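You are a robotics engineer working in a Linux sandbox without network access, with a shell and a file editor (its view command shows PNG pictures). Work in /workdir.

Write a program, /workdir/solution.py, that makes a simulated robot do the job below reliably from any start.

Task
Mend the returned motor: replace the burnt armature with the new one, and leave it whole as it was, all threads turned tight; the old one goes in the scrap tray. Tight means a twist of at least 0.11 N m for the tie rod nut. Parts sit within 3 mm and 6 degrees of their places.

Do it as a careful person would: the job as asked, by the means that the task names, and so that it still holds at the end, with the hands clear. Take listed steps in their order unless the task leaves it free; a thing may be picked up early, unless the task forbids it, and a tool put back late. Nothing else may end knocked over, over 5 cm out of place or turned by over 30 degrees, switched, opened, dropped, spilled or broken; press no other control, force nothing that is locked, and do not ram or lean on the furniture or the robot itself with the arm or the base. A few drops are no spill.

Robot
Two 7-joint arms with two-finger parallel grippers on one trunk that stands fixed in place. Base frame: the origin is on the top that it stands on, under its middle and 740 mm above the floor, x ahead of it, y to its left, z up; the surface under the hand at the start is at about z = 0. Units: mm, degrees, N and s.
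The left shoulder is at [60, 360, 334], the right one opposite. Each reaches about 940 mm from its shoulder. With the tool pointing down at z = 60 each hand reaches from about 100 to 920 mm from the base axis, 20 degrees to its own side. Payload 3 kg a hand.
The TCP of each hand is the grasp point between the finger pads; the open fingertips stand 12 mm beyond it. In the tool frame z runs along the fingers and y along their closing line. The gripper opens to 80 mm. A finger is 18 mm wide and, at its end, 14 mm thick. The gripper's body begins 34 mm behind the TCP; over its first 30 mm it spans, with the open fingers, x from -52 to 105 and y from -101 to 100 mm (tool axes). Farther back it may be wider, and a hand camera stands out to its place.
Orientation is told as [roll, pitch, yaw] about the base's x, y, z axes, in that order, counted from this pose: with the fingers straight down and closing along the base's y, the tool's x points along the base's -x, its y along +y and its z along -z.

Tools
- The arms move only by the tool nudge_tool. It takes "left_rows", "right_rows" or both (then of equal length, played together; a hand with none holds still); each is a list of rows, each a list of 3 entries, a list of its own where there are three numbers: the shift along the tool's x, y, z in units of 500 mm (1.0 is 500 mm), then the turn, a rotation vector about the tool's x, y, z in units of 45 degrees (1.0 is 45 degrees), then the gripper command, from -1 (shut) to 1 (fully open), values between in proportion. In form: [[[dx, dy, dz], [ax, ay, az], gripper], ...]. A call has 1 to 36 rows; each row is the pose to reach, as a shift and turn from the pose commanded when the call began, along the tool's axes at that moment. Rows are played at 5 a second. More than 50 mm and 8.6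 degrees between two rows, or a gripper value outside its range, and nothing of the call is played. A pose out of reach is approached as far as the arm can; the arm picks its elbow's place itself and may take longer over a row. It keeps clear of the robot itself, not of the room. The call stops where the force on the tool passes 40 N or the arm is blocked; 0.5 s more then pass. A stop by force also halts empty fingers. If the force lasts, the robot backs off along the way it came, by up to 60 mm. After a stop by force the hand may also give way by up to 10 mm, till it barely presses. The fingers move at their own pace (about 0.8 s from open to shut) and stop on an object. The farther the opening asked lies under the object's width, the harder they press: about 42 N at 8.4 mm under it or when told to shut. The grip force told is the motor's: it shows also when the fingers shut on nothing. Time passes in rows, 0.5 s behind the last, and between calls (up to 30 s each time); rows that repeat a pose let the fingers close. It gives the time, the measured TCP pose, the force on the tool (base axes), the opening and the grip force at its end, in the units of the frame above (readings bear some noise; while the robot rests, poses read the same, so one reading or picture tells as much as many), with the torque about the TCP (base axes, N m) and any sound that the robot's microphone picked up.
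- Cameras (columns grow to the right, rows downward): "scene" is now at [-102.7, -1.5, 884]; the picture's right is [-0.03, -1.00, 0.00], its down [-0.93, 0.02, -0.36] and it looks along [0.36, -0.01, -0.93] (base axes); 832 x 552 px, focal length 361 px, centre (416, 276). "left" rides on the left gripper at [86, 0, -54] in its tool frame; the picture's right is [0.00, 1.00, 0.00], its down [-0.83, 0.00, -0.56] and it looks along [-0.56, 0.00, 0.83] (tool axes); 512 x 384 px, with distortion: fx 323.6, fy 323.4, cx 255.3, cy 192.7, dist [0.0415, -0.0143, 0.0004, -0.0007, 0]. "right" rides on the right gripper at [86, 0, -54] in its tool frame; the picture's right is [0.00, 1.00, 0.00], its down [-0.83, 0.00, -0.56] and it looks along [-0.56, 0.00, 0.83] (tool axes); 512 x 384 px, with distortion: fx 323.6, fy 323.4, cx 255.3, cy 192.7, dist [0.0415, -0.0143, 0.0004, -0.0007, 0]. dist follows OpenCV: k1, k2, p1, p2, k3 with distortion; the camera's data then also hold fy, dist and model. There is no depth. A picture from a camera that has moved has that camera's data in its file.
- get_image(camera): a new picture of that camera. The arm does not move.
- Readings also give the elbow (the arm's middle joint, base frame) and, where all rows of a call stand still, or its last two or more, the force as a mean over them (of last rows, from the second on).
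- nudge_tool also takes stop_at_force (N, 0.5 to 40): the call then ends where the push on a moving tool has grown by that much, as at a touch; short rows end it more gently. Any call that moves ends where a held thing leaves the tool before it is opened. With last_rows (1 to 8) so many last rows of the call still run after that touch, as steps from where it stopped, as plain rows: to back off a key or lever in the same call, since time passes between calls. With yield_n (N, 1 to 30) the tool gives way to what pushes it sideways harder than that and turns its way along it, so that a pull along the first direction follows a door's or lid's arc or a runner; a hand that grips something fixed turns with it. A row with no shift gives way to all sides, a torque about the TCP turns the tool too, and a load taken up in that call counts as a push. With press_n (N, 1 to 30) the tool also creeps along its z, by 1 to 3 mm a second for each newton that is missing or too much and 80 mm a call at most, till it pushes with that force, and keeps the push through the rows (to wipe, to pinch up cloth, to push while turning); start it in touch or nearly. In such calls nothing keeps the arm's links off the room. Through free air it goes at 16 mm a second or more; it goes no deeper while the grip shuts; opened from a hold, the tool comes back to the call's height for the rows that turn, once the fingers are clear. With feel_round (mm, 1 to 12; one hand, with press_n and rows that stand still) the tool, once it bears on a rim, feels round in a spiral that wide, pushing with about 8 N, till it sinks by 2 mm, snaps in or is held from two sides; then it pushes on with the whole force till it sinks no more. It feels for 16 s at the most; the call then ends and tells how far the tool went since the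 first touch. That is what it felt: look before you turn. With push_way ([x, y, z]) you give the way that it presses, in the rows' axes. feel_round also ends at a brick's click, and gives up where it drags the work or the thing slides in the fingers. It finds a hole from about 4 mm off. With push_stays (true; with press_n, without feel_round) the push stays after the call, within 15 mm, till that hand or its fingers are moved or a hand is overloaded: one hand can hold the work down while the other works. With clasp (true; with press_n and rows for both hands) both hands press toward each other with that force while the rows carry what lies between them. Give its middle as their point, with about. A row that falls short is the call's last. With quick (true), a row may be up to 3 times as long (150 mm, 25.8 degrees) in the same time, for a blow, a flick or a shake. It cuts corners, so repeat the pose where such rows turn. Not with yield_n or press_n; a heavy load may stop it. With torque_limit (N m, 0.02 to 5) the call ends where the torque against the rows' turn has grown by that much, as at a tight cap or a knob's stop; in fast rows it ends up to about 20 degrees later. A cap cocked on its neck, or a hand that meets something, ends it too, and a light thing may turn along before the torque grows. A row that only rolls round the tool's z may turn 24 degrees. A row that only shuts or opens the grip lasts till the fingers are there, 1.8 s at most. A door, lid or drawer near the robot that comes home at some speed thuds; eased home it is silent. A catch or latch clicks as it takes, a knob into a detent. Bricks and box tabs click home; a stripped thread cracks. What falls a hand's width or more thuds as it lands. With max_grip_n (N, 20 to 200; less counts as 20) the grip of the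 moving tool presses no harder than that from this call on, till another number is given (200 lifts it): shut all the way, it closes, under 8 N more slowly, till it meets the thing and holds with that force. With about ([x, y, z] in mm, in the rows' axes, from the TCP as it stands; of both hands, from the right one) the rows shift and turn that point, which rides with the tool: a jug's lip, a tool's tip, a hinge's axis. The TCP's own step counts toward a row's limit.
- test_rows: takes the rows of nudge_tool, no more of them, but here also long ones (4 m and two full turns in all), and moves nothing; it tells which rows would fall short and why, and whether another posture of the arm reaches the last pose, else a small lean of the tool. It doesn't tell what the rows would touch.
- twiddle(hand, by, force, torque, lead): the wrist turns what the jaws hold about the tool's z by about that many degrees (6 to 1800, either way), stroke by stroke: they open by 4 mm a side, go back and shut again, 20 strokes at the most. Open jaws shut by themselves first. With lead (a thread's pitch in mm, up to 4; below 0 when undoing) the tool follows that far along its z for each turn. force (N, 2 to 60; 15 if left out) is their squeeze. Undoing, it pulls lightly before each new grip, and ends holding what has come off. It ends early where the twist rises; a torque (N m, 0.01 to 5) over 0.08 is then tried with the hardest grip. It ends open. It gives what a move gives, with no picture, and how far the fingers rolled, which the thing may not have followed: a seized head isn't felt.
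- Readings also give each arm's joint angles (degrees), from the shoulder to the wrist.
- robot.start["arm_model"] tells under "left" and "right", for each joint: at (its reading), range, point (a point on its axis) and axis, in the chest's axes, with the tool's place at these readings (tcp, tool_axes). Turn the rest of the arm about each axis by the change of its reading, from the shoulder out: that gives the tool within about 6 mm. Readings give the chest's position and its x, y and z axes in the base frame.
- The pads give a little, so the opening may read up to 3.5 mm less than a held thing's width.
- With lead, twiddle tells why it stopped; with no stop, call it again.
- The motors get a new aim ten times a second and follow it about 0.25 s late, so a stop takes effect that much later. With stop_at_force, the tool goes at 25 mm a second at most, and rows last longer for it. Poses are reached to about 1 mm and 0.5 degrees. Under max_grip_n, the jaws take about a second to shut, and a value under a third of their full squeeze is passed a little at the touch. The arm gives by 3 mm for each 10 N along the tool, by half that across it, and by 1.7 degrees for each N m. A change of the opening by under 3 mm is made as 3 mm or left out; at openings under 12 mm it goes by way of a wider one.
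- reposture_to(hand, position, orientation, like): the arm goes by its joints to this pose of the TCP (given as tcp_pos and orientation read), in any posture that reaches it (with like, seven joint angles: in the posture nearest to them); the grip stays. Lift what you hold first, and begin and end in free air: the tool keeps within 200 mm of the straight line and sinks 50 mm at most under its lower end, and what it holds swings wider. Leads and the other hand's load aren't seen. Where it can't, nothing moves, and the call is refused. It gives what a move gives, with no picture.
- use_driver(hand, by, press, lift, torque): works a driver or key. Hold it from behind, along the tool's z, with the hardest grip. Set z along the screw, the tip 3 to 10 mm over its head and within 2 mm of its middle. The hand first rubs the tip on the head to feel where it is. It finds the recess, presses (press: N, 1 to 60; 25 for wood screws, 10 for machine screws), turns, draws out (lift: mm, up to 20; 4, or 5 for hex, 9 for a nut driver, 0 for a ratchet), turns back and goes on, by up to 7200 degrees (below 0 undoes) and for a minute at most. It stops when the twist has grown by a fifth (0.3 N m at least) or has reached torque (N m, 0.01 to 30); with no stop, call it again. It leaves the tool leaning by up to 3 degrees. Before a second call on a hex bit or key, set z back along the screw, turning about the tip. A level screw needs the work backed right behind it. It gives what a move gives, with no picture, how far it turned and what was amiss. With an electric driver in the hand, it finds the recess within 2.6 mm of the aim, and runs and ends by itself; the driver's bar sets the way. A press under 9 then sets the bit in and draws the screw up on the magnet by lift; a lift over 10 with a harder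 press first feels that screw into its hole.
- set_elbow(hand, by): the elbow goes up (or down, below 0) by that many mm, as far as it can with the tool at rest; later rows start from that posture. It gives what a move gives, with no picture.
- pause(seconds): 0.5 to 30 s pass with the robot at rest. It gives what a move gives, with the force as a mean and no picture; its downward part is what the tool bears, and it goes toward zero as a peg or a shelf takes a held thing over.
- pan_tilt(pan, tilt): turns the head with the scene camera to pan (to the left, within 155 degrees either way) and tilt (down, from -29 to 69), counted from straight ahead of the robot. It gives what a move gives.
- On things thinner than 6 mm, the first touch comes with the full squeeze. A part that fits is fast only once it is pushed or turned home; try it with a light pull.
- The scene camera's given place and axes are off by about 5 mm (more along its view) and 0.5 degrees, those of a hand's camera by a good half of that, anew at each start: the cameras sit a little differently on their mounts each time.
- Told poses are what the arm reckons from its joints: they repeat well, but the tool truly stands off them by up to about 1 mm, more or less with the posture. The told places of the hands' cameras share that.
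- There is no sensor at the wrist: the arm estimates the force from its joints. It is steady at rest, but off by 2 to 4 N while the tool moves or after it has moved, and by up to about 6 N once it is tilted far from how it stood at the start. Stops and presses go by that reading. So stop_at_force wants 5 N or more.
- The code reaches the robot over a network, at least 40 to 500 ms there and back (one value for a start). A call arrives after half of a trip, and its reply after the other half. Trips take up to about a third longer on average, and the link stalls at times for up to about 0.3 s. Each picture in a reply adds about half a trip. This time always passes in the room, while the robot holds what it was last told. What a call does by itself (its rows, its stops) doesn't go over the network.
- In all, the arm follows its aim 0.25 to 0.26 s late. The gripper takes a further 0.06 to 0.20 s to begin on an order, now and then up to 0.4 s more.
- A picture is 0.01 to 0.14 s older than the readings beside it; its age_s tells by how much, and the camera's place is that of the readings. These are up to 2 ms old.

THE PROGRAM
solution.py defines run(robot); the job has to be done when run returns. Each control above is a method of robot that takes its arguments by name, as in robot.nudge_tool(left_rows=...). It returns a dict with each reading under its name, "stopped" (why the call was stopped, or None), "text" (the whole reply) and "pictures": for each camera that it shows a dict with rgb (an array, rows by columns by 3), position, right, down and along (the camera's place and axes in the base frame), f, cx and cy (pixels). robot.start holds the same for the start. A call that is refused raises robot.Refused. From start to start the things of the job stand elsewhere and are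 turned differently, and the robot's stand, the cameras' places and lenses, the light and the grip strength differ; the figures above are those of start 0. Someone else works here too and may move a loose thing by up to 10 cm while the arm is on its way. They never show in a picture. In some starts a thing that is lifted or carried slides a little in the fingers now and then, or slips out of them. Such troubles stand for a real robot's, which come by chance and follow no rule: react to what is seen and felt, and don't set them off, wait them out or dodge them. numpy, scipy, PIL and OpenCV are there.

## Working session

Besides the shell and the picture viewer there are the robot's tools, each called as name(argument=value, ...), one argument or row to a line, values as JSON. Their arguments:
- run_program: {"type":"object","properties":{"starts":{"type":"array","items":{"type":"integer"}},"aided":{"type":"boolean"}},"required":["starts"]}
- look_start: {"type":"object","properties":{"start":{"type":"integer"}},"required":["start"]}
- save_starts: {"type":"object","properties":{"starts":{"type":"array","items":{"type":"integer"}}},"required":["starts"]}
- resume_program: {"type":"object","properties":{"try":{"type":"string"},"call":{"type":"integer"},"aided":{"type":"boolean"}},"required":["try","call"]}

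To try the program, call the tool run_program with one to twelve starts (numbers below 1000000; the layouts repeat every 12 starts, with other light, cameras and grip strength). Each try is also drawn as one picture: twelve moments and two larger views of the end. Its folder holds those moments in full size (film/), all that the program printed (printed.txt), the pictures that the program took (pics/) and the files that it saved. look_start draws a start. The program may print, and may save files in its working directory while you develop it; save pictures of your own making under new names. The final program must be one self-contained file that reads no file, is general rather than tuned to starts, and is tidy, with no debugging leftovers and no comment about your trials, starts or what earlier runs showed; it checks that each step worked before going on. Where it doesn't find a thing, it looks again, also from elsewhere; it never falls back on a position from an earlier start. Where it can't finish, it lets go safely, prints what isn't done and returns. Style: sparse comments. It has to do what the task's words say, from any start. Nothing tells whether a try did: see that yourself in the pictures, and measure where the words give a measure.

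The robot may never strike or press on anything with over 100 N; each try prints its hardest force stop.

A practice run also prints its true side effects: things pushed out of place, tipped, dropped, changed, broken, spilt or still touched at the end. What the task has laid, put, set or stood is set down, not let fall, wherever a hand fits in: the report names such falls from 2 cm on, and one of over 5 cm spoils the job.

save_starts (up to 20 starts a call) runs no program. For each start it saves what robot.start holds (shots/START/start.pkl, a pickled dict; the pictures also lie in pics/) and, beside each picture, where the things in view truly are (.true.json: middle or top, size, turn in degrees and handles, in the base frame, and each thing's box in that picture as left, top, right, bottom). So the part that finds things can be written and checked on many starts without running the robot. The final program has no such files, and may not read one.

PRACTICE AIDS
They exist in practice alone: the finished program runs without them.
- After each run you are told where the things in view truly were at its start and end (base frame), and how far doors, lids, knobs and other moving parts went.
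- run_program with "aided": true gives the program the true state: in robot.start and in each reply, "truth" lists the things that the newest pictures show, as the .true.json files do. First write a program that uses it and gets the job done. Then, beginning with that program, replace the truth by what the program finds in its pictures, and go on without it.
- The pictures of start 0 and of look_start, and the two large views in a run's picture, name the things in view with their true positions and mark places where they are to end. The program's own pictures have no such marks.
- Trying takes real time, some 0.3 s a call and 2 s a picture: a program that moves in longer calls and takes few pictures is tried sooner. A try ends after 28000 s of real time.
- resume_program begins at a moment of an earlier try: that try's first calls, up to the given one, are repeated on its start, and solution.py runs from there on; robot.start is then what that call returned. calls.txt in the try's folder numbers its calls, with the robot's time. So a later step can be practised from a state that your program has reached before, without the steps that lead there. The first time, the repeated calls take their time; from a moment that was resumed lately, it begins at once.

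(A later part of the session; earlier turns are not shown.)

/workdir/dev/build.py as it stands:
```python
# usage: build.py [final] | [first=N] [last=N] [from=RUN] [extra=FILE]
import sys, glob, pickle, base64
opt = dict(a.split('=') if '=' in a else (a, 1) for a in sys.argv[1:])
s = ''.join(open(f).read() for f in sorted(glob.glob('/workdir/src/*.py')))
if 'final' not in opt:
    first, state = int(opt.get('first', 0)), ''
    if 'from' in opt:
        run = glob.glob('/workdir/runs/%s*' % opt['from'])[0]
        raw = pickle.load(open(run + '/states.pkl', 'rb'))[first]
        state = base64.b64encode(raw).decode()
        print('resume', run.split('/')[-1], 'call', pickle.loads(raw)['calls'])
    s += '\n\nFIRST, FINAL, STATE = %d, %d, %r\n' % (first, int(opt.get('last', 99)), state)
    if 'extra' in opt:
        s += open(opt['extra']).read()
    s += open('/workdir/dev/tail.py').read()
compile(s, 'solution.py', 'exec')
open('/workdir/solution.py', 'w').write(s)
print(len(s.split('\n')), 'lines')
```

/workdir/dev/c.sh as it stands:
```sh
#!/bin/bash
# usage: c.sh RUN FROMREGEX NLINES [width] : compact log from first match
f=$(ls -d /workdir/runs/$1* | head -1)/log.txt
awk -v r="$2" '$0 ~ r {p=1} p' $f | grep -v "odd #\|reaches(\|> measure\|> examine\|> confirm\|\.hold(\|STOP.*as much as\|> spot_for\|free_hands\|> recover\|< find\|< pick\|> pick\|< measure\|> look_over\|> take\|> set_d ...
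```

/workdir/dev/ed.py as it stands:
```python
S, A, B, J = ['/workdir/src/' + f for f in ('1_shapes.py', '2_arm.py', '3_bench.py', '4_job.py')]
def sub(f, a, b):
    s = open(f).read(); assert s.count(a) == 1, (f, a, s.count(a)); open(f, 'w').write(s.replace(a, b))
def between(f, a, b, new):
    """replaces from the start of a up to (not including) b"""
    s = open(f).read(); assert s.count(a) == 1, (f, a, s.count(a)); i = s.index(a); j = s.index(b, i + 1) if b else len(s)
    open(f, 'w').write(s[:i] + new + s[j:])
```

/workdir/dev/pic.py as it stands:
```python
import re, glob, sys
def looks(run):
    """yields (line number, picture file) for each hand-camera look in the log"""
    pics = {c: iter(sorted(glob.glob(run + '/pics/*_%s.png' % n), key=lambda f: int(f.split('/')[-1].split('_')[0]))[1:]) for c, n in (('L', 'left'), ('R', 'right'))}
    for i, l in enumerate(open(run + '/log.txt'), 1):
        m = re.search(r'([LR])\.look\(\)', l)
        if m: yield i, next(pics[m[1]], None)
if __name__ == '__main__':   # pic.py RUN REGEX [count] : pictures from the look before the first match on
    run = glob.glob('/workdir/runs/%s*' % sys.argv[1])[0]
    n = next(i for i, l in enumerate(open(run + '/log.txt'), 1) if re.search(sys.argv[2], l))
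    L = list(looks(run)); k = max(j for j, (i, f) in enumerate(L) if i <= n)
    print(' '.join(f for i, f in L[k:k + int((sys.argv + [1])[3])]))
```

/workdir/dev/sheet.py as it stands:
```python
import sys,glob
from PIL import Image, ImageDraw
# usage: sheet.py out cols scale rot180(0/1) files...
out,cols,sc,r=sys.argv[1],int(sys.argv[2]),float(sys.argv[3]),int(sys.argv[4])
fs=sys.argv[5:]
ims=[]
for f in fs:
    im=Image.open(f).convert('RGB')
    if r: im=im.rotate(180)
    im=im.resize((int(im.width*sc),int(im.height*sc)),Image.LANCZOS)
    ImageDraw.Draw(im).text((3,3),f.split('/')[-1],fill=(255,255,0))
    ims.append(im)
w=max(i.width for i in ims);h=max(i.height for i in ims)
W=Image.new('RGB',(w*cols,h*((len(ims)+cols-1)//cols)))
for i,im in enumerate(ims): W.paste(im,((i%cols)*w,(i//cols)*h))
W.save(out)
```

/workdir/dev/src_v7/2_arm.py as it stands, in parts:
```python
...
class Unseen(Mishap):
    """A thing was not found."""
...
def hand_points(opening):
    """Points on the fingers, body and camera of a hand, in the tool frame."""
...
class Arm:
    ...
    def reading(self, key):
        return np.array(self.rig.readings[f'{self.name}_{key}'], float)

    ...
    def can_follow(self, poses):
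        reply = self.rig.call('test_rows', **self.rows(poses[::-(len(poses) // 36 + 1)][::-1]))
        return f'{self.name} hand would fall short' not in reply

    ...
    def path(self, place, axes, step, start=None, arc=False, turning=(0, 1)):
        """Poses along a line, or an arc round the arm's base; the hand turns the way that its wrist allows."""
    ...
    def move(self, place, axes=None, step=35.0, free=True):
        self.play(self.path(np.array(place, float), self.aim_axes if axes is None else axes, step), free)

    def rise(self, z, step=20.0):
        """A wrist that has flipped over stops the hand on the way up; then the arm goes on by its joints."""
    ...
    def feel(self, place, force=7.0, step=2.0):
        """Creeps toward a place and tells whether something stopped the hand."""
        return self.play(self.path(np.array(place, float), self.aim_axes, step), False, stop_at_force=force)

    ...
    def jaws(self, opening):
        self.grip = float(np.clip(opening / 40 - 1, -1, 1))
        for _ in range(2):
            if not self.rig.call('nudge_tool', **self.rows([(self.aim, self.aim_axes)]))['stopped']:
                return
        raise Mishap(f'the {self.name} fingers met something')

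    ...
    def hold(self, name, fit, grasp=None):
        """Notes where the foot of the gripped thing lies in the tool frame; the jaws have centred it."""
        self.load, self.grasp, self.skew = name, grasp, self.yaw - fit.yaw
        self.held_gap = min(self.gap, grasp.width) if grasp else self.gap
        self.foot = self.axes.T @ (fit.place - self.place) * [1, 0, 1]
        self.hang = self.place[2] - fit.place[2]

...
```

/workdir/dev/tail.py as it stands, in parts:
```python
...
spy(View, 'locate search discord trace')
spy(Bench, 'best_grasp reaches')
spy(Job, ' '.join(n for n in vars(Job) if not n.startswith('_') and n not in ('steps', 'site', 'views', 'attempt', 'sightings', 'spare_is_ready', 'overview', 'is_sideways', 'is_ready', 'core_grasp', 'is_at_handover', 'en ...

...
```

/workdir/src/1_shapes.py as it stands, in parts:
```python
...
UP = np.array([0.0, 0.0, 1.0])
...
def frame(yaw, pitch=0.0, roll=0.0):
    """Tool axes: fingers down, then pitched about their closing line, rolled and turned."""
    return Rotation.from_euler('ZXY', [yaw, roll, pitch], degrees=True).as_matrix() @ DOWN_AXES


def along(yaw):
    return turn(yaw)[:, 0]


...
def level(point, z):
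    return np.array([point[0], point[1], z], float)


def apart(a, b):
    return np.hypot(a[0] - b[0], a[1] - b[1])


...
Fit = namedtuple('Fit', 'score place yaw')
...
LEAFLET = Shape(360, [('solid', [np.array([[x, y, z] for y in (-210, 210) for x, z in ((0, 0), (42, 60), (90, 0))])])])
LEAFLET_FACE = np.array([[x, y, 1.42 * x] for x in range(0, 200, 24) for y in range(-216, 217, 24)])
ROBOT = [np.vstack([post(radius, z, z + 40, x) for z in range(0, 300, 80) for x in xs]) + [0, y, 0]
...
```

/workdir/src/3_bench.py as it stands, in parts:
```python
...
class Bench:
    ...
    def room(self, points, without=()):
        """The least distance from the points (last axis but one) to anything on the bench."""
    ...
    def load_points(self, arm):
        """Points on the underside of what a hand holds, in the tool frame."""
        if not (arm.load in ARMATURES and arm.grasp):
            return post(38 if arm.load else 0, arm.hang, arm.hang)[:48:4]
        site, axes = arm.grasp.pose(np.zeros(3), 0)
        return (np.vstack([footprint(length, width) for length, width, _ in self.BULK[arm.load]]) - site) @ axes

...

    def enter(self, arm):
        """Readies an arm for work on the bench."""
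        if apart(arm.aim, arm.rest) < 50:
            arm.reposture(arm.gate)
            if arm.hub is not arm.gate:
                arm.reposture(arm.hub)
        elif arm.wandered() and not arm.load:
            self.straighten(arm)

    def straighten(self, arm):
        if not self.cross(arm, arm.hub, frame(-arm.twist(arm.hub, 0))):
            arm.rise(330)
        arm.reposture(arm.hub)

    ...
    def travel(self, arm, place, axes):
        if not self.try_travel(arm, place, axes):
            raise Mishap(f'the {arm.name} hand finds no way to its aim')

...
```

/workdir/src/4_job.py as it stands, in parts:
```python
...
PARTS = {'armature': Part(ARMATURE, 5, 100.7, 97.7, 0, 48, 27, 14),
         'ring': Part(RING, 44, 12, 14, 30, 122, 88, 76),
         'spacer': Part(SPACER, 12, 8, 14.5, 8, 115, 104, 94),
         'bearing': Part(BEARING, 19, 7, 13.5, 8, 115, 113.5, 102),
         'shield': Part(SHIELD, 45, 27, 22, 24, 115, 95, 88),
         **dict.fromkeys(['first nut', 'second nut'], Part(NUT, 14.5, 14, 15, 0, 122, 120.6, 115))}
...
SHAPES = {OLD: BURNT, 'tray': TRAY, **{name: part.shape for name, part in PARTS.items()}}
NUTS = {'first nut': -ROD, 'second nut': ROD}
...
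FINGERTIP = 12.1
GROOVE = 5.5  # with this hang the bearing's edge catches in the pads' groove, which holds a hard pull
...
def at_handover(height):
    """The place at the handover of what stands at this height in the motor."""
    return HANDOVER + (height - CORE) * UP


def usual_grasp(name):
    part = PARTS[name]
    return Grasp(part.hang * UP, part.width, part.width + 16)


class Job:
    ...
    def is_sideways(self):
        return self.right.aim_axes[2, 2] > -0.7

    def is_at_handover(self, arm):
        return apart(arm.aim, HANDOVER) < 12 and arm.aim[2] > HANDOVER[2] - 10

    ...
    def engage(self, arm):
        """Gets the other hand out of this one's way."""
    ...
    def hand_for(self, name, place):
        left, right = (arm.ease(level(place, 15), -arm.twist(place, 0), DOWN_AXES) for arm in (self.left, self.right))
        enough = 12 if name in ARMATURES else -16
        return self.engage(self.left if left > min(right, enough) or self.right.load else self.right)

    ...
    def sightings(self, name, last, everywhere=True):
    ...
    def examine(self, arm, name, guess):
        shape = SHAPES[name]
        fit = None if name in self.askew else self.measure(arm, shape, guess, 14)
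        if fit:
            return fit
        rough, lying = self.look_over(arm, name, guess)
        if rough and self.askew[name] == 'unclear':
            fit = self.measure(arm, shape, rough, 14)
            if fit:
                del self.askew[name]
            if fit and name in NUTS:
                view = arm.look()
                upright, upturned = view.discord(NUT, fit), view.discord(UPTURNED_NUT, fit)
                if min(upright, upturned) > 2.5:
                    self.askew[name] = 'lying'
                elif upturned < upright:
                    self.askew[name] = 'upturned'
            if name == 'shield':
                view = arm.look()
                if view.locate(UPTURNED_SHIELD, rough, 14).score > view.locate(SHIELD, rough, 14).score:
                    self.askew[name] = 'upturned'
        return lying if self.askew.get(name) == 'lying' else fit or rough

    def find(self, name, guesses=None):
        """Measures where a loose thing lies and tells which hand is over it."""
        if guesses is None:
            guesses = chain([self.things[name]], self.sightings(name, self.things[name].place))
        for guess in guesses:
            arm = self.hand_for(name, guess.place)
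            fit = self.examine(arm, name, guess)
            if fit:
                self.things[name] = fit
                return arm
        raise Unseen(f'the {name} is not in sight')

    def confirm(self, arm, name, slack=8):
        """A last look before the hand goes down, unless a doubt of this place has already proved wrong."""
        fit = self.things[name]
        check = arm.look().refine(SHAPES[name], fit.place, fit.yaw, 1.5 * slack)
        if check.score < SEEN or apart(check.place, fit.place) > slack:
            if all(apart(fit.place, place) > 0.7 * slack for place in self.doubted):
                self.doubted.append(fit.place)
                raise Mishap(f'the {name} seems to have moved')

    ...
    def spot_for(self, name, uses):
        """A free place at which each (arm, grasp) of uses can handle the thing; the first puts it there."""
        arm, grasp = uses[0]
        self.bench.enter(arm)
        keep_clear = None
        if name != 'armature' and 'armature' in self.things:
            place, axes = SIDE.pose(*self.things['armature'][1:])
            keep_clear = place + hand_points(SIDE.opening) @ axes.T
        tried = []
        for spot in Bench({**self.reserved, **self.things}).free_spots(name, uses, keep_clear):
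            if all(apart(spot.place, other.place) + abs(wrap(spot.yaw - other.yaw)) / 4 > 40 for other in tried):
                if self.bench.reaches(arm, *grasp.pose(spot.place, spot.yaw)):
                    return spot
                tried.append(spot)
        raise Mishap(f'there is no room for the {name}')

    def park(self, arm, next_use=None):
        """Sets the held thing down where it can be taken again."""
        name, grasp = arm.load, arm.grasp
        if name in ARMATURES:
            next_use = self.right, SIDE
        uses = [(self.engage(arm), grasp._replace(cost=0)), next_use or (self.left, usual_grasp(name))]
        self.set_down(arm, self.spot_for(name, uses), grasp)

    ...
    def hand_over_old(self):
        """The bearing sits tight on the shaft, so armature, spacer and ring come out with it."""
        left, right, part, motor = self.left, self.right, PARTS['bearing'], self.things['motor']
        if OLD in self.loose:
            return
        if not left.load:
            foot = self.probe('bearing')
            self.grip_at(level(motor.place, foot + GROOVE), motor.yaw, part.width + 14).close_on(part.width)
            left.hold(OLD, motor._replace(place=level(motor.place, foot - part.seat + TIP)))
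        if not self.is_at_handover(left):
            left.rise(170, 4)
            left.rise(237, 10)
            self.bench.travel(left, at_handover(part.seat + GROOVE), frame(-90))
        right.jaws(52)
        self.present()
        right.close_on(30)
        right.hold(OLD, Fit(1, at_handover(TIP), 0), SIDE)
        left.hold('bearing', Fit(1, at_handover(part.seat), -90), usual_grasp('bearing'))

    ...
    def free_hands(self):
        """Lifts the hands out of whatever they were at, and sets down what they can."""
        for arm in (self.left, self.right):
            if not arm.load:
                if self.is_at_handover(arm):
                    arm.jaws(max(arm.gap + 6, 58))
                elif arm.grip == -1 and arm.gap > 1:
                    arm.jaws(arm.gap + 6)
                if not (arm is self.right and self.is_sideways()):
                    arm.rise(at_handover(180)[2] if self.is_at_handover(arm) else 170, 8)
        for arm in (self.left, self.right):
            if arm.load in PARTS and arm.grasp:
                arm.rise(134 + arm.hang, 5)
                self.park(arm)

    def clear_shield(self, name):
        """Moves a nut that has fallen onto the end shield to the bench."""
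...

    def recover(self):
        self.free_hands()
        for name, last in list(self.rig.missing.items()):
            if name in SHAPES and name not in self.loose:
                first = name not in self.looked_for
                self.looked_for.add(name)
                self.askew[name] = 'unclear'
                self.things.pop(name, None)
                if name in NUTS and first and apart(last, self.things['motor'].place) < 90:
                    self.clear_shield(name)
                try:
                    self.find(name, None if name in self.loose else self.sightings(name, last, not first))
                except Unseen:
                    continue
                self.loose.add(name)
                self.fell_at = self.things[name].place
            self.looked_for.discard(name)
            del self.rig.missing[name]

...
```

```bash
cd /workdir && dev/c.sh 053_start187 "#### SLIP" 40 170 | grep -v "search(\|> seek\|< seek"; python dev/sheet.py /tmp/s.png 3 1 0 $(python dev/pic.py 053_start187 "#### SLIP" 4 | cut -d' ' -f2-4); ls runs/053_start183/film
```

```text
00_0s.png
01_19s.png
02_46s.png
03_81s.png
04_107s.png
05_138s.png
06_174s.png
07_230s.png
08_287s.png
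09_381s.png
10_472s.png
11_565s.pngTraceback (most recent call last):
  File "/workdir/dev/pic.py", line 10, in <module>
    n = next(i for i, l in enumerate(open(run + '/log.txt'), 1) if re.search(sys.argv[2], l))
StopIteration
Traceback (most recent call last):
  File "/workdir/dev/sheet.py", line 13, in <module>
    w=max(i.width for i in ims);h=max(i.height for i in ims)
ValueError: max() iterable argument is empty
```

View /tmp/s.png

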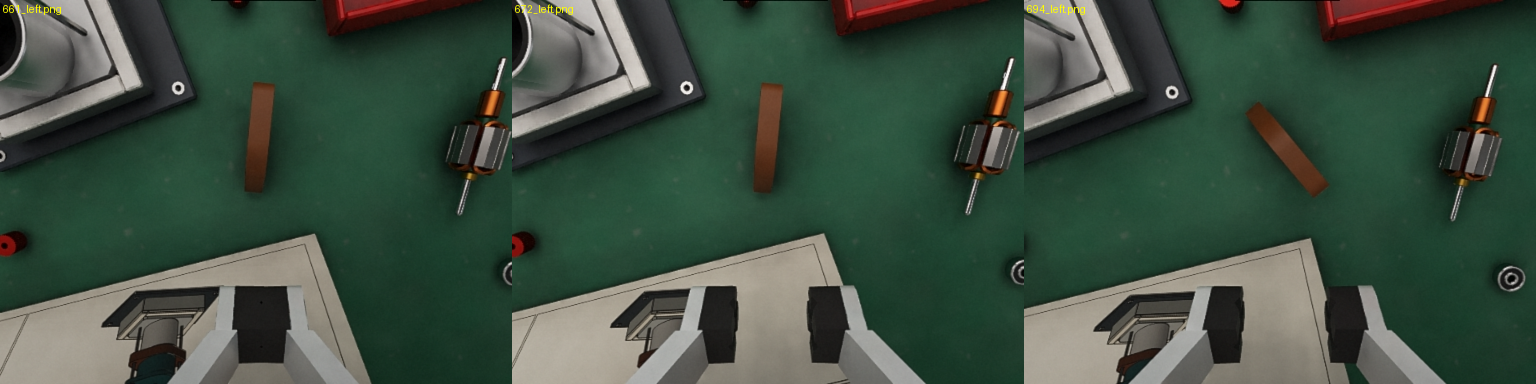

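```bash
cd /workdir && dev/c.sh 053_start187 "STEP 13" 60 170 | grep -v "search(\|> seek\|< seek" | sed -n '14,50p'; python dev/sheet.py /tmp/s.png 3 1 0 $(python dev/pic.py 053_start187 "bearing slipped" 5 | cut -d' ' -f2-4); sed -n '/#581/,$p' runs/053_start184/log.txt | grep -v "reaches" | head -30 | cut -c1-250
```

```text
 L.look() -> | #494 t1048 p[340. -186. 78.1] ypr[-17.7 -0.1 0.1] gap 7.4/0 j[89 -27 26 27]
 locate(BEARING Fit(0.65 [341.27 -185.99 0. ] 0) 14) -> Fit(0.66 [340.75 -185.28 0. ] 0) 
 < examine -> Fit(0.65 [341.01 -185.63 0. ] 0) 
 best_grasp(L [720] bearing) -> Grasp([0. 0. 13.5] [19. 35. 0. 0. 0. 0.]) 
 L.look() -> | #500 t1051 p[341. -184.9 58. ] ypr[-0.1 -0.1 0.1] gap 35.5/0 j[91 -28 30 43]
 L.feel([341.01 -185.63 13.5 ]) -> False | #501 t1056 p[341.2 -185.2 13.7] ypr[-0.1 -0.1 0.1] gap 35.5/0 j[88 -25 32 41]
 L.close_on(19 7 6.00) | #502 t1057 p[341.3 -185.2 13.8] ypr[-0.1 -0.1 0.1] gap 17/33 j[89 -26 34 40]
 > lower_onto(bearing)
 !! lower_onto(bearing) the bearing slipped out of the left hand 
 > find(bearing )
 L.look() -> | #509 t1068 p[220.4 -6.7 245.8] ypr[-79.9 25.2 -0.1] gap 0/23 j[90 -21 -6 -7]
 truth rear bearing [216, 25, 97] yaw -16 tilt 90
 L.look() -> | #512 t1070 p[304. 152.1 144.8] ypr[-120.1 24.8 -0.1] gap 0/23 j[78 -32 -44 -35]
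 trace(LYING_BEARING [329.55 198.31 0. ]) -> Fit(0.46 [331.99 194.03 0. ] 96.6) 
 < look_over -> (Fit(0.43 [329.55 198.31 0. ] 0) Fit(0.46 [331.99 194.03 0. ] 96.6)) {'bearing': 'unclear'}
 L.look() -> | #515 t1076 p[329.6 199.1 183. ] ypr[14.2 6.3 -0.2] gap 0/23 j[54 -29 -12 52]
 locate(BEARING Fit(0.43 [329.55 198.31 0. ] 0) 14) -> Fit(0.23 [328.77 204.64 0. ] 0) 
 < examine -> Fit(0.43 [329.55 198.31 0. ] 0) {'bearing': 'unclear'}
 ==== STEP 13 fit the bearing after call 515 t 1076.1
 > fit(bearing)
 L.look() -> | #518 t1078 p[210.3 49.7 177.8] ypr[-18.9 0.1 0.2] gap 0/23 j[76 -14 -8 51]
 locate(RODS Fit(0.74 [210.87 49.91 0. ] -89.2) 8.00) -> Fit(0.70 [210.35 50.47 0. ] -89.2) 
 L.look() -> | #521 t1084 p[210.6 49.9 177.2] ypr[160.7 0.1 -0.1] gap 0/23 j[106 -48 -31 -112]
 locate(RODS Fit(0.70 [210.35 50.47 0. ] -89.2) 8.00) -> Fit(0.79 [211.37 49.7 0. ] -89.5) 
 > fetch(bearing)
 > find(bearing)
 L.reposture([270. -60. 330.]) | #524 t1089 p[269.8 -59.7 330.3] ypr[-108.4 -0.1 0.1] gap 0/23 j[62 0 0 -45]
 L.look() -> | #527 t1091 p[302. 150.3 145.3] ypr[-119.8 24.8 -0.2] gap 0/23 j[48 0 -35 -41]
 trace(LYING_BEARING [329.19 198.15 0. ]) -> Fit(0.46 [331.63 193.86 0. ] 97.9) 
 < look_over -> (Fit(0.43 [329.19 198.15 0. ] 0) Fit(0.46 [331.63 193.86 0. ] 97.9)) {'bearing': 'unclear'}
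 L.look() -> | #531 t1101 p[329.5 198.1 182.9] ypr[13.9 6.8 0.3] gap 0/23 j[32 -2 4 39]
 locate(BEARING Fit(0.43 [329.19 198.15 0. ] 0) 14) -> Fit(0.23 [334.57 187.74 0. ] 0) 
 < examine -> Fit(0.43 [329.19 198.15 0. ] 0) {'bearing': 'unclear'}
 !! best_grasp(L [720] bearing) the left hand has no room at the bearing 
 L.reposture([10. 920. 400.]) | #534 t1108 p[9.8 919.7 400. ] ypr[50. 0.1 -0.2] gap 0/23 j[-85 -10 0 -45]
 R.reposture([400. -460. 380.]) | #535 t1111 p[399.7 -459.6 380.1] ypr[28.7 0. 0. ] gap 52.2/0 j[-17 0 0 -45]
 !! best_grasp(R [720] bearing) the right hand has no room at the bearing 
     L.close_on(14.50 7 6.00) -> None | #581 t1212 p[ 222.4 -273.4   14.7] ypr[-119.9    0.2    0.1] e[-0.25 -0.05 -0.3 ] F[-1.3  0.4 -0.3] T0.39 gap 13.8/43 j[ 34  46 -57 -12]
     L.hold(first nut Fit(0.97 [ 222.65 -273.35    0.  ] 0.0) Grasp([ 0.  0. 15.] [ 14.5  30.5 240.    0.    0.    0. ])) -> None | #581 t1212 p[ 222.4 -273.4   14.7] ypr[-119.9    0.2    0.1] e[-0.25 -0.05 -0.3 ] F[-1.3  0.4 -0.3] T0.39 gap 13.8/43 
   < pick -> L {'first nut': 'upturned'}
   > park(L (L Grasp([ 2.47  0.   15.84] [14.5 30.5  0.  45.   0.   0. ])))
    > spot_for(first nut ((L Grasp([ 0.  0. 15.] [ 14.5  30.5 240.    0.    0.    0. ])) (L Grasp([ 2.47  0.   15.84] [14.5 30.5  0.  45.   0.   0. ]))))
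        odd #1094 {'left hand would fall short': 'row 2, 3, 4, 5, 6, 7, 8, 9, 10, 11, 12, 13, 14, 15, 16, 17, 18, 19, 20, 21, 22, 23, 24, 25, 26, 27, 28, 29, 30, 31, 32 (row 2: the arm would meet the other arm; short by 49.0 mm and 0.0 degrees; anoth
        odd #1351 {'left hand would fall short': 'row 2, 3, 4, 5, 6, 7, 8, 9, 10, 11, 12, 13, 14, 15, 16, 17, 18, 19, 20, 21, 22, 23, 24, 25, 26, 27, 28, 29, 30, 31, 32, 33 (row 2: the arm would meet the other arm; short by 49.0 mm and 0.0 degrees; a
        odd #1352 {'left hand would fall short': 'row 2, 3, 4, 5, 6, 7, 8, 9, 10, 11, 12, 13, 14, 15, 16, 17, 18, 19, 20, 21, 22, 23, 24, 25, 26, 27, 28, 29, 30, 31, 32 (row 2: the arm would meet the other arm; short by 48.0 mm and 0.0 degrees; anoth
        odd #1507 {'left hand would fall short': 'row 3, 4, 5, 6, 7, 8, 9, 10, 11, 12, 13, 14, 15, 16, 17, 18, 19, 20, 21, 22, 23, 24, 25, 26, 27, 28, 29, 30, 31, 32, 33, 34 (row 3: the arm would meet the other arm; short by 25.0 mm and 0.0 degrees; 
        odd #1508 {'left hand would fall short': 'row 3, 4, 5, 6, 7, 8, 9, 10, 11, 12, 13, 14, 15, 16, 17, 18, 19, 20, 21, 22, 23, 24, 25, 26, 27, 28, 29, 30, 31, 32, 33, 34 (row 3: the arm would meet the other arm; short by 25.0 mm and 0.0 degrees; 
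        odd #1509 {'left hand would fall short': 'row 3, 4, 5, 6, 7, 8, 9, 10, 11, 12, 13, 14, 15, 16, 17, 18, 19, 20, 21, 22, 23, 24, 25, 26, 27, 28, 29, 30, 31, 32, 33, 34 (row 3: the arm would meet the other arm; short by 25.0 mm and 0.0 degrees; 
        odd #1510 {'left hand would fall short': 'row 3, 4, 5, 6, 7, 8, 9, 10, 11, 12, 13, 14, 15, 16, 17, 18, 19, 20, 21, 22, 23, 24, 25, 26, 27, 28, 29, 30, 31, 32, 33, 34 (row 3: the arm would meet the other arm; short by 25.0 mm and 0.0 degrees; 
     !! spot_for(first nut ((L Grasp([ 0.  0. 15.] [ 14.5  30.5 240.    0.    0.    0. ])) (L Grasp([ 2.47  0.   15.84] [14.5 30.5  0.  45.   0.   0. ])))) there is no room for the first nut 
    !! park(L (L Grasp([ 2.47  0.   15.84] [14.5 30.5  0.  45.   0.   0. ]))) there is no room for the first nut 
   !! fetch(first nut) there is no room for the first nut 
  !! fit(first nut) there is no room for the first nut 
 > recover()
  > free_hands()
      odd #1517 {'left hand out of reach, approached as far as the arm can': 'row 10 (row 10: the arm would meet the other arm; short by 3.0 mm and 0.0 degrees)'}
   !! free_hands() the left hand fell short of its aim 
  !! recover() the left hand fell short of its aim 
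 > recover()
  > free_hands()
      odd #1518 {'left hand out of reach, approached as far as the arm can': 'row 1 (row 1: the arm would meet the other arm; short by 5.0 mm and 0.0 degrees)'}
   !! free_hands() the left hand fell short of its aim 
  !! recover() the left hand fell short of its aim 
 > recover()
  > free_hands()
      odd #1519 {'left hand out of reach, approached as far as the arm can': 'row 1 (row 1: the arm would meet the other arm; short by 5.0 mm and 0.0 degrees)'}
   !! free_hands() the left hand fell short of its aim 
```

View /tmp/s.png

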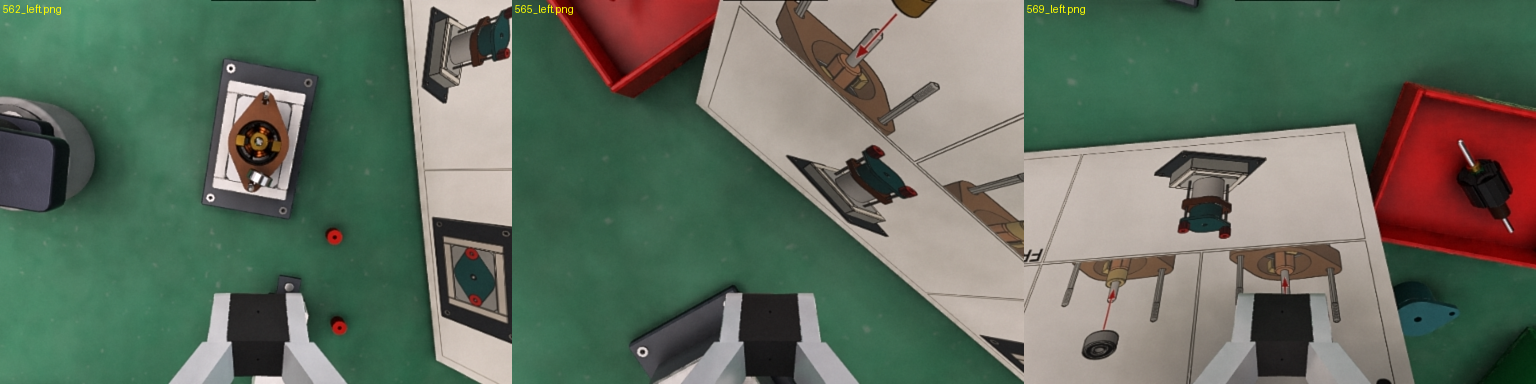

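```bash
cd /workdir && cp -r src dev/src_v8 && cat > /tmp/e5.py <<'EOF'
import sys; sys.path.insert(0,'/workdir/dev')
from ed import *
sub(S,"for y in range(-216, 217, 24)])","for y in range(-228, 229, 24)])")
sub(J,'''            self.bench.travel(left, at_handover(part.seat + GROOVE), frame(-90))
        right.jaws(52)
''','''            self.bench.travel(left, at_handover(part.seat + GROOVE), frame(-90))
        elif self.is_at_handover(right):
            # The ring hangs just above the right fingers, which may have caught it.
            left.move(level(left.aim, min(left.aim[2] + 2.5, at_handover(part.seat + GROOVE + 7.5)[2])), free=False)
        right.jaws(52)
''')
sub(J,'''                elif upturned < upright:
                    self.askew[name] = 'upturned'
''','''                elif upturned < upright + 0.3:
                    self.askew[name] = 'upturned' if upturned < upright - 0.3 else 'unclear'
''')
between(J,"    def find(self","    def confirm(self",'''    def find(self, name, guesses=None, faint=True):
        """Measures where a loose thing lies and tells which hand is over it; a faint likeness is the last resort."""
        if guesses is None:
            guesses = chain([self.things[name]], self.sightings(name, self.things[name].place))
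        likenesses = []

        def last_resort():
            yield from sorted(likenesses, key=lambda fit: -fit.score)[:faint]

        for guess in chain(guesses, last_resort()):
            arm, known = self.hand_for(name, guess.place), name in self.things and guess is self.things[name]
            fit = self.examine(arm, name, guess)
            if fit and (fit.score > SHAPES[name].least or any(guess is other for other in likenesses)
                        or known and apart(fit.place, guess.place) < 20):
                self.things[name] = fit
                return arm
            likenesses += [fit] * bool(fit)
        raise Unseen(f'the {name} is not in sight')

''')
sub(J,'''    def recover(self):''','''    def clear_ring(self, name):
        """Gropes on either side of the shaft for a small part that has fallen onto the brush ring."""
        arm, motor, part = self.engage(self.left), self.things['motor'], PARTS[name]
        for side in (-19.5, 19.5):
            place = level(motor.place + side * along(motor.yaw), PARTS['shield'].seat)
            arm.jaws(48)
            self.bench.travel(arm, level(place, 160), frame(motor.yaw))
            arm.feel(place + (FINGERTIP + 2) * UP)
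            arm.jaws(4.5)
            if arm.reading('finger_force') > 5:
                arm.jaws(0)
                arm.hold(name, Fit(1, arm.place - part.hang * UP, 0), usual_grasp(name))
                arm.rise(146 + part.hang, 4)
                return self.park(arm)
            arm.jaws(20)
            arm.rise(160, 10)

    def recover(self):''')
sub(J,'''                if name in NUTS and first and apart(last, self.things['motor'].place) < 90:
                    self.clear_shield(name)
                try:
                    self.find(name, None if name in self.loose else self.sightings(name, last, not first))
''','''                if first and apart(last, self.things['motor'].place) < 90:
                    if name in NUTS:
                        self.clear_shield(name)
                    elif name in ('spacer', 'bearing') and 'armature' not in self.loose:
                        self.clear_ring(name)
                try:
                    self.find(name, None if name in self.loose else self.sightings(name, last, not first), not first)
''')
sub(J,'''                if not (arm is self.right and self.is_sideways()):
                    arm.rise(''','''                if not (arm is self.right and self.is_sideways()):
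                    self.bench.edge_out(arm)
                    arm.rise(''')
sub(J,'''                arm.rise(134 + arm.hang, 5)
                self.park(arm)

    def clear_shield''','''                self.bench.edge_out(arm)
                arm.rise(134 + arm.hang, 5)
                self.park(arm)

    def clear_shield''')
sub(J,'''                tried.append(spot)
        raise''','''                tried.append(spot)
                if len(tried) == 30:
                    self.bench.straighten(arm)
        raise''')
sub(B,'''    def enter(self, arm):
        """Readies an arm for work on the bench."""
''','''    def edge_out(self, arm):
        """Takes a hand sideways out from under the other arm's shoulder, where it cannot rise."""
        if arm.aim[2] > 250 or apart(arm.aim, arm.base * [1, -1, 1]) > 250:
            return
        points = np.vstack([hand_points(arm.gap), self.load_points(arm)]) @ arm.aim_axes.T
        for distance, yaw in [(0, 0), *product((25, 50, 80), range(-90, 91, 30))]:
            place = arm.aim + distance * along(yaw)
            way = np.vstack([np.linspace(arm.aim, place, 5), np.linspace(place, level(place, 300), 10)])
            clear = not distance or self.room(way[:, None] + points).min() > min(self.room(arm.aim + points), 5) - 1
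            if clear and arm.can_follow([(point, arm.aim_axes) for point in way]):
                if distance:
                    arm.move(place, step=15)
                return

    def enter(self, arm):
        """Readies an arm for work on the bench."""
        self.edge_out(arm)
''')
sub(B,'''    def straighten(self, arm):
''','''    def straighten(self, arm):
        self.edge_out(arm)
''')
EOF
python /tmp/e5.py; sed -i "s/'hunt', 'isolate')/'hunt', 'isolate', 'seek')/; s/spy(Bench, 'best_grasp reaches')/spy(Bench, 'best_grasp reaches edge_out')/" dev/tail.py; grep -n "#5[0-9][0-9] " runs/053_start187/log.txt | sed -n '1,8p' | cut -c1-120; sed -n '500,510p' runs/053_start187/calls.txt; grep "STEP 5 " runs/053_start183/log.txt | head -2;  grep "STEP 15 " runs/053_start184/log.txt | head -3; python dev/build.py first=5 last=9 from=053_start183
```

```text
507:      L.look() ->  | #500 t1051 p[ 341.  -184.9   58. ] ypr[-0.1 -0.1  0.1] e[-0.01  0.49 -0.36] F[ 1.1 -3.3  0.5] T
508:     L.feel([ 341.01 -185.63   13.5 ]) -> False | #501 t1056 p[ 341.2 -185.2   13.7] ypr[-0.1 -0.1  0.1] e[0.19 0.43
509:     L.close_on(19 7 6.00) -> None | #502 t1057 p[ 341.3 -185.2   13.8] ypr[-0.1 -0.1  0.1] e[0.29 0.43 0.3 ] F[ 1.9
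510:     L.hold(bearing Fit(0.65 [ 341.01 -185.63    0.  ] 0.0) Grasp([ 0.   0.  13.5] [19. 35.  0.  0.  0.  0.])) -> No
518:   L.look() ->  | #509 t1068 p[220.4  -6.7 245.8] ypr[-79.9  25.2  -0.1] e[-0.1  -0.23  0.27] F[2.9 0.3 1.6] T0.12 g
525:     L.look() ->  | #512 t1070 p[304.  152.1 144.8] ypr[-120.1   24.8   -0.1] e[ 0.28  0.22 -0.19] F[ 3.7 -1.3  0.9]
532:     L.look() ->  | #515 t1076 p[329.6 199.1 183. ] ypr[14.2  6.3 -0.2] e[ 0.15  0.56 -0.01] F[ 1.5 -1.5  1.7] T0.01
540:    L.look() ->  | #518 t1078 p[210.3  49.7 177.8] ypr[-18.9   0.1   0.2] e[-0.48 -0.17 -0.15] F[1.7 0.  0.4] T0.15 
500 1051.2 s get_image
501 1056.4 s nudge_tool
502 1057.4 s nudge_tool
503 1059.1 s nudge_tool
504 1059.3 s test_rows
505 1065.4 s nudge_tool
506 1066.1 s nudge_tool
507 1066.3 s test_rows
508 1067.9 s nudge_tool
509 1067.9 s get_image
510 1068.2 s test_rows
 ==== STEP 5 take out the old armature after call 180 t 410.7
 ==== STEP 5 take out the old armature after call 203 t 473.0
 ==== STEP 15 fit the first nut after call 528 t 1146.7
 ==== STEP 15 fit the first nut after call 547 t 1172.0
resume 053_start183 call 180
1852 lines
```

```bash
cd /workdir && ls && wc -l src/*.py && cat dev/build.py
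```

```text
dev
pics
runs
shots
solution.py
src
start0
  282 src/1_shapes.py
  280 src/2_arm.py
  277 src/3_bench.py
  846 src/4_job.py
 1685 total
# usage: build.py [final] | [first=N] [last=N] [from=RUN] [extra=FILE]
import sys, glob, pickle, base64
opt = dict(a.split('=') if '=' in a else (a, 1) for a in sys.argv[1:])
s = ''.join(open(f).read() for f in sorted(glob.glob('/workdir/src/*.py')))
if 'final' not in opt:
    first, state = int(opt.get('first', 0)), ''
    if 'from' in opt:
        run = glob.glob('/workdir/runs/%s*' % opt['from'])[0]
        raw = pickle.load(open(run + '/states.pkl', 'rb'))[first]
        state = base64.b64encode(raw).decode()
        print('resume', run.split('/')[-1], 'call', pickle.loads(raw)['calls'])
    s += '\n\nFIRST, FINAL, STATE = %d, %d, %r\n' % (first, int(opt.get('last', 99)), state)
    if 'extra' in opt:
        s += open(opt['extra']).read()
    s += open('/workdir/dev/tail.py').read()
compile(s, 'solution.py', 'exec')
open('/workdir/solution.py', 'w').write(s)
print(len(s.split('\n')), 'lines')
```

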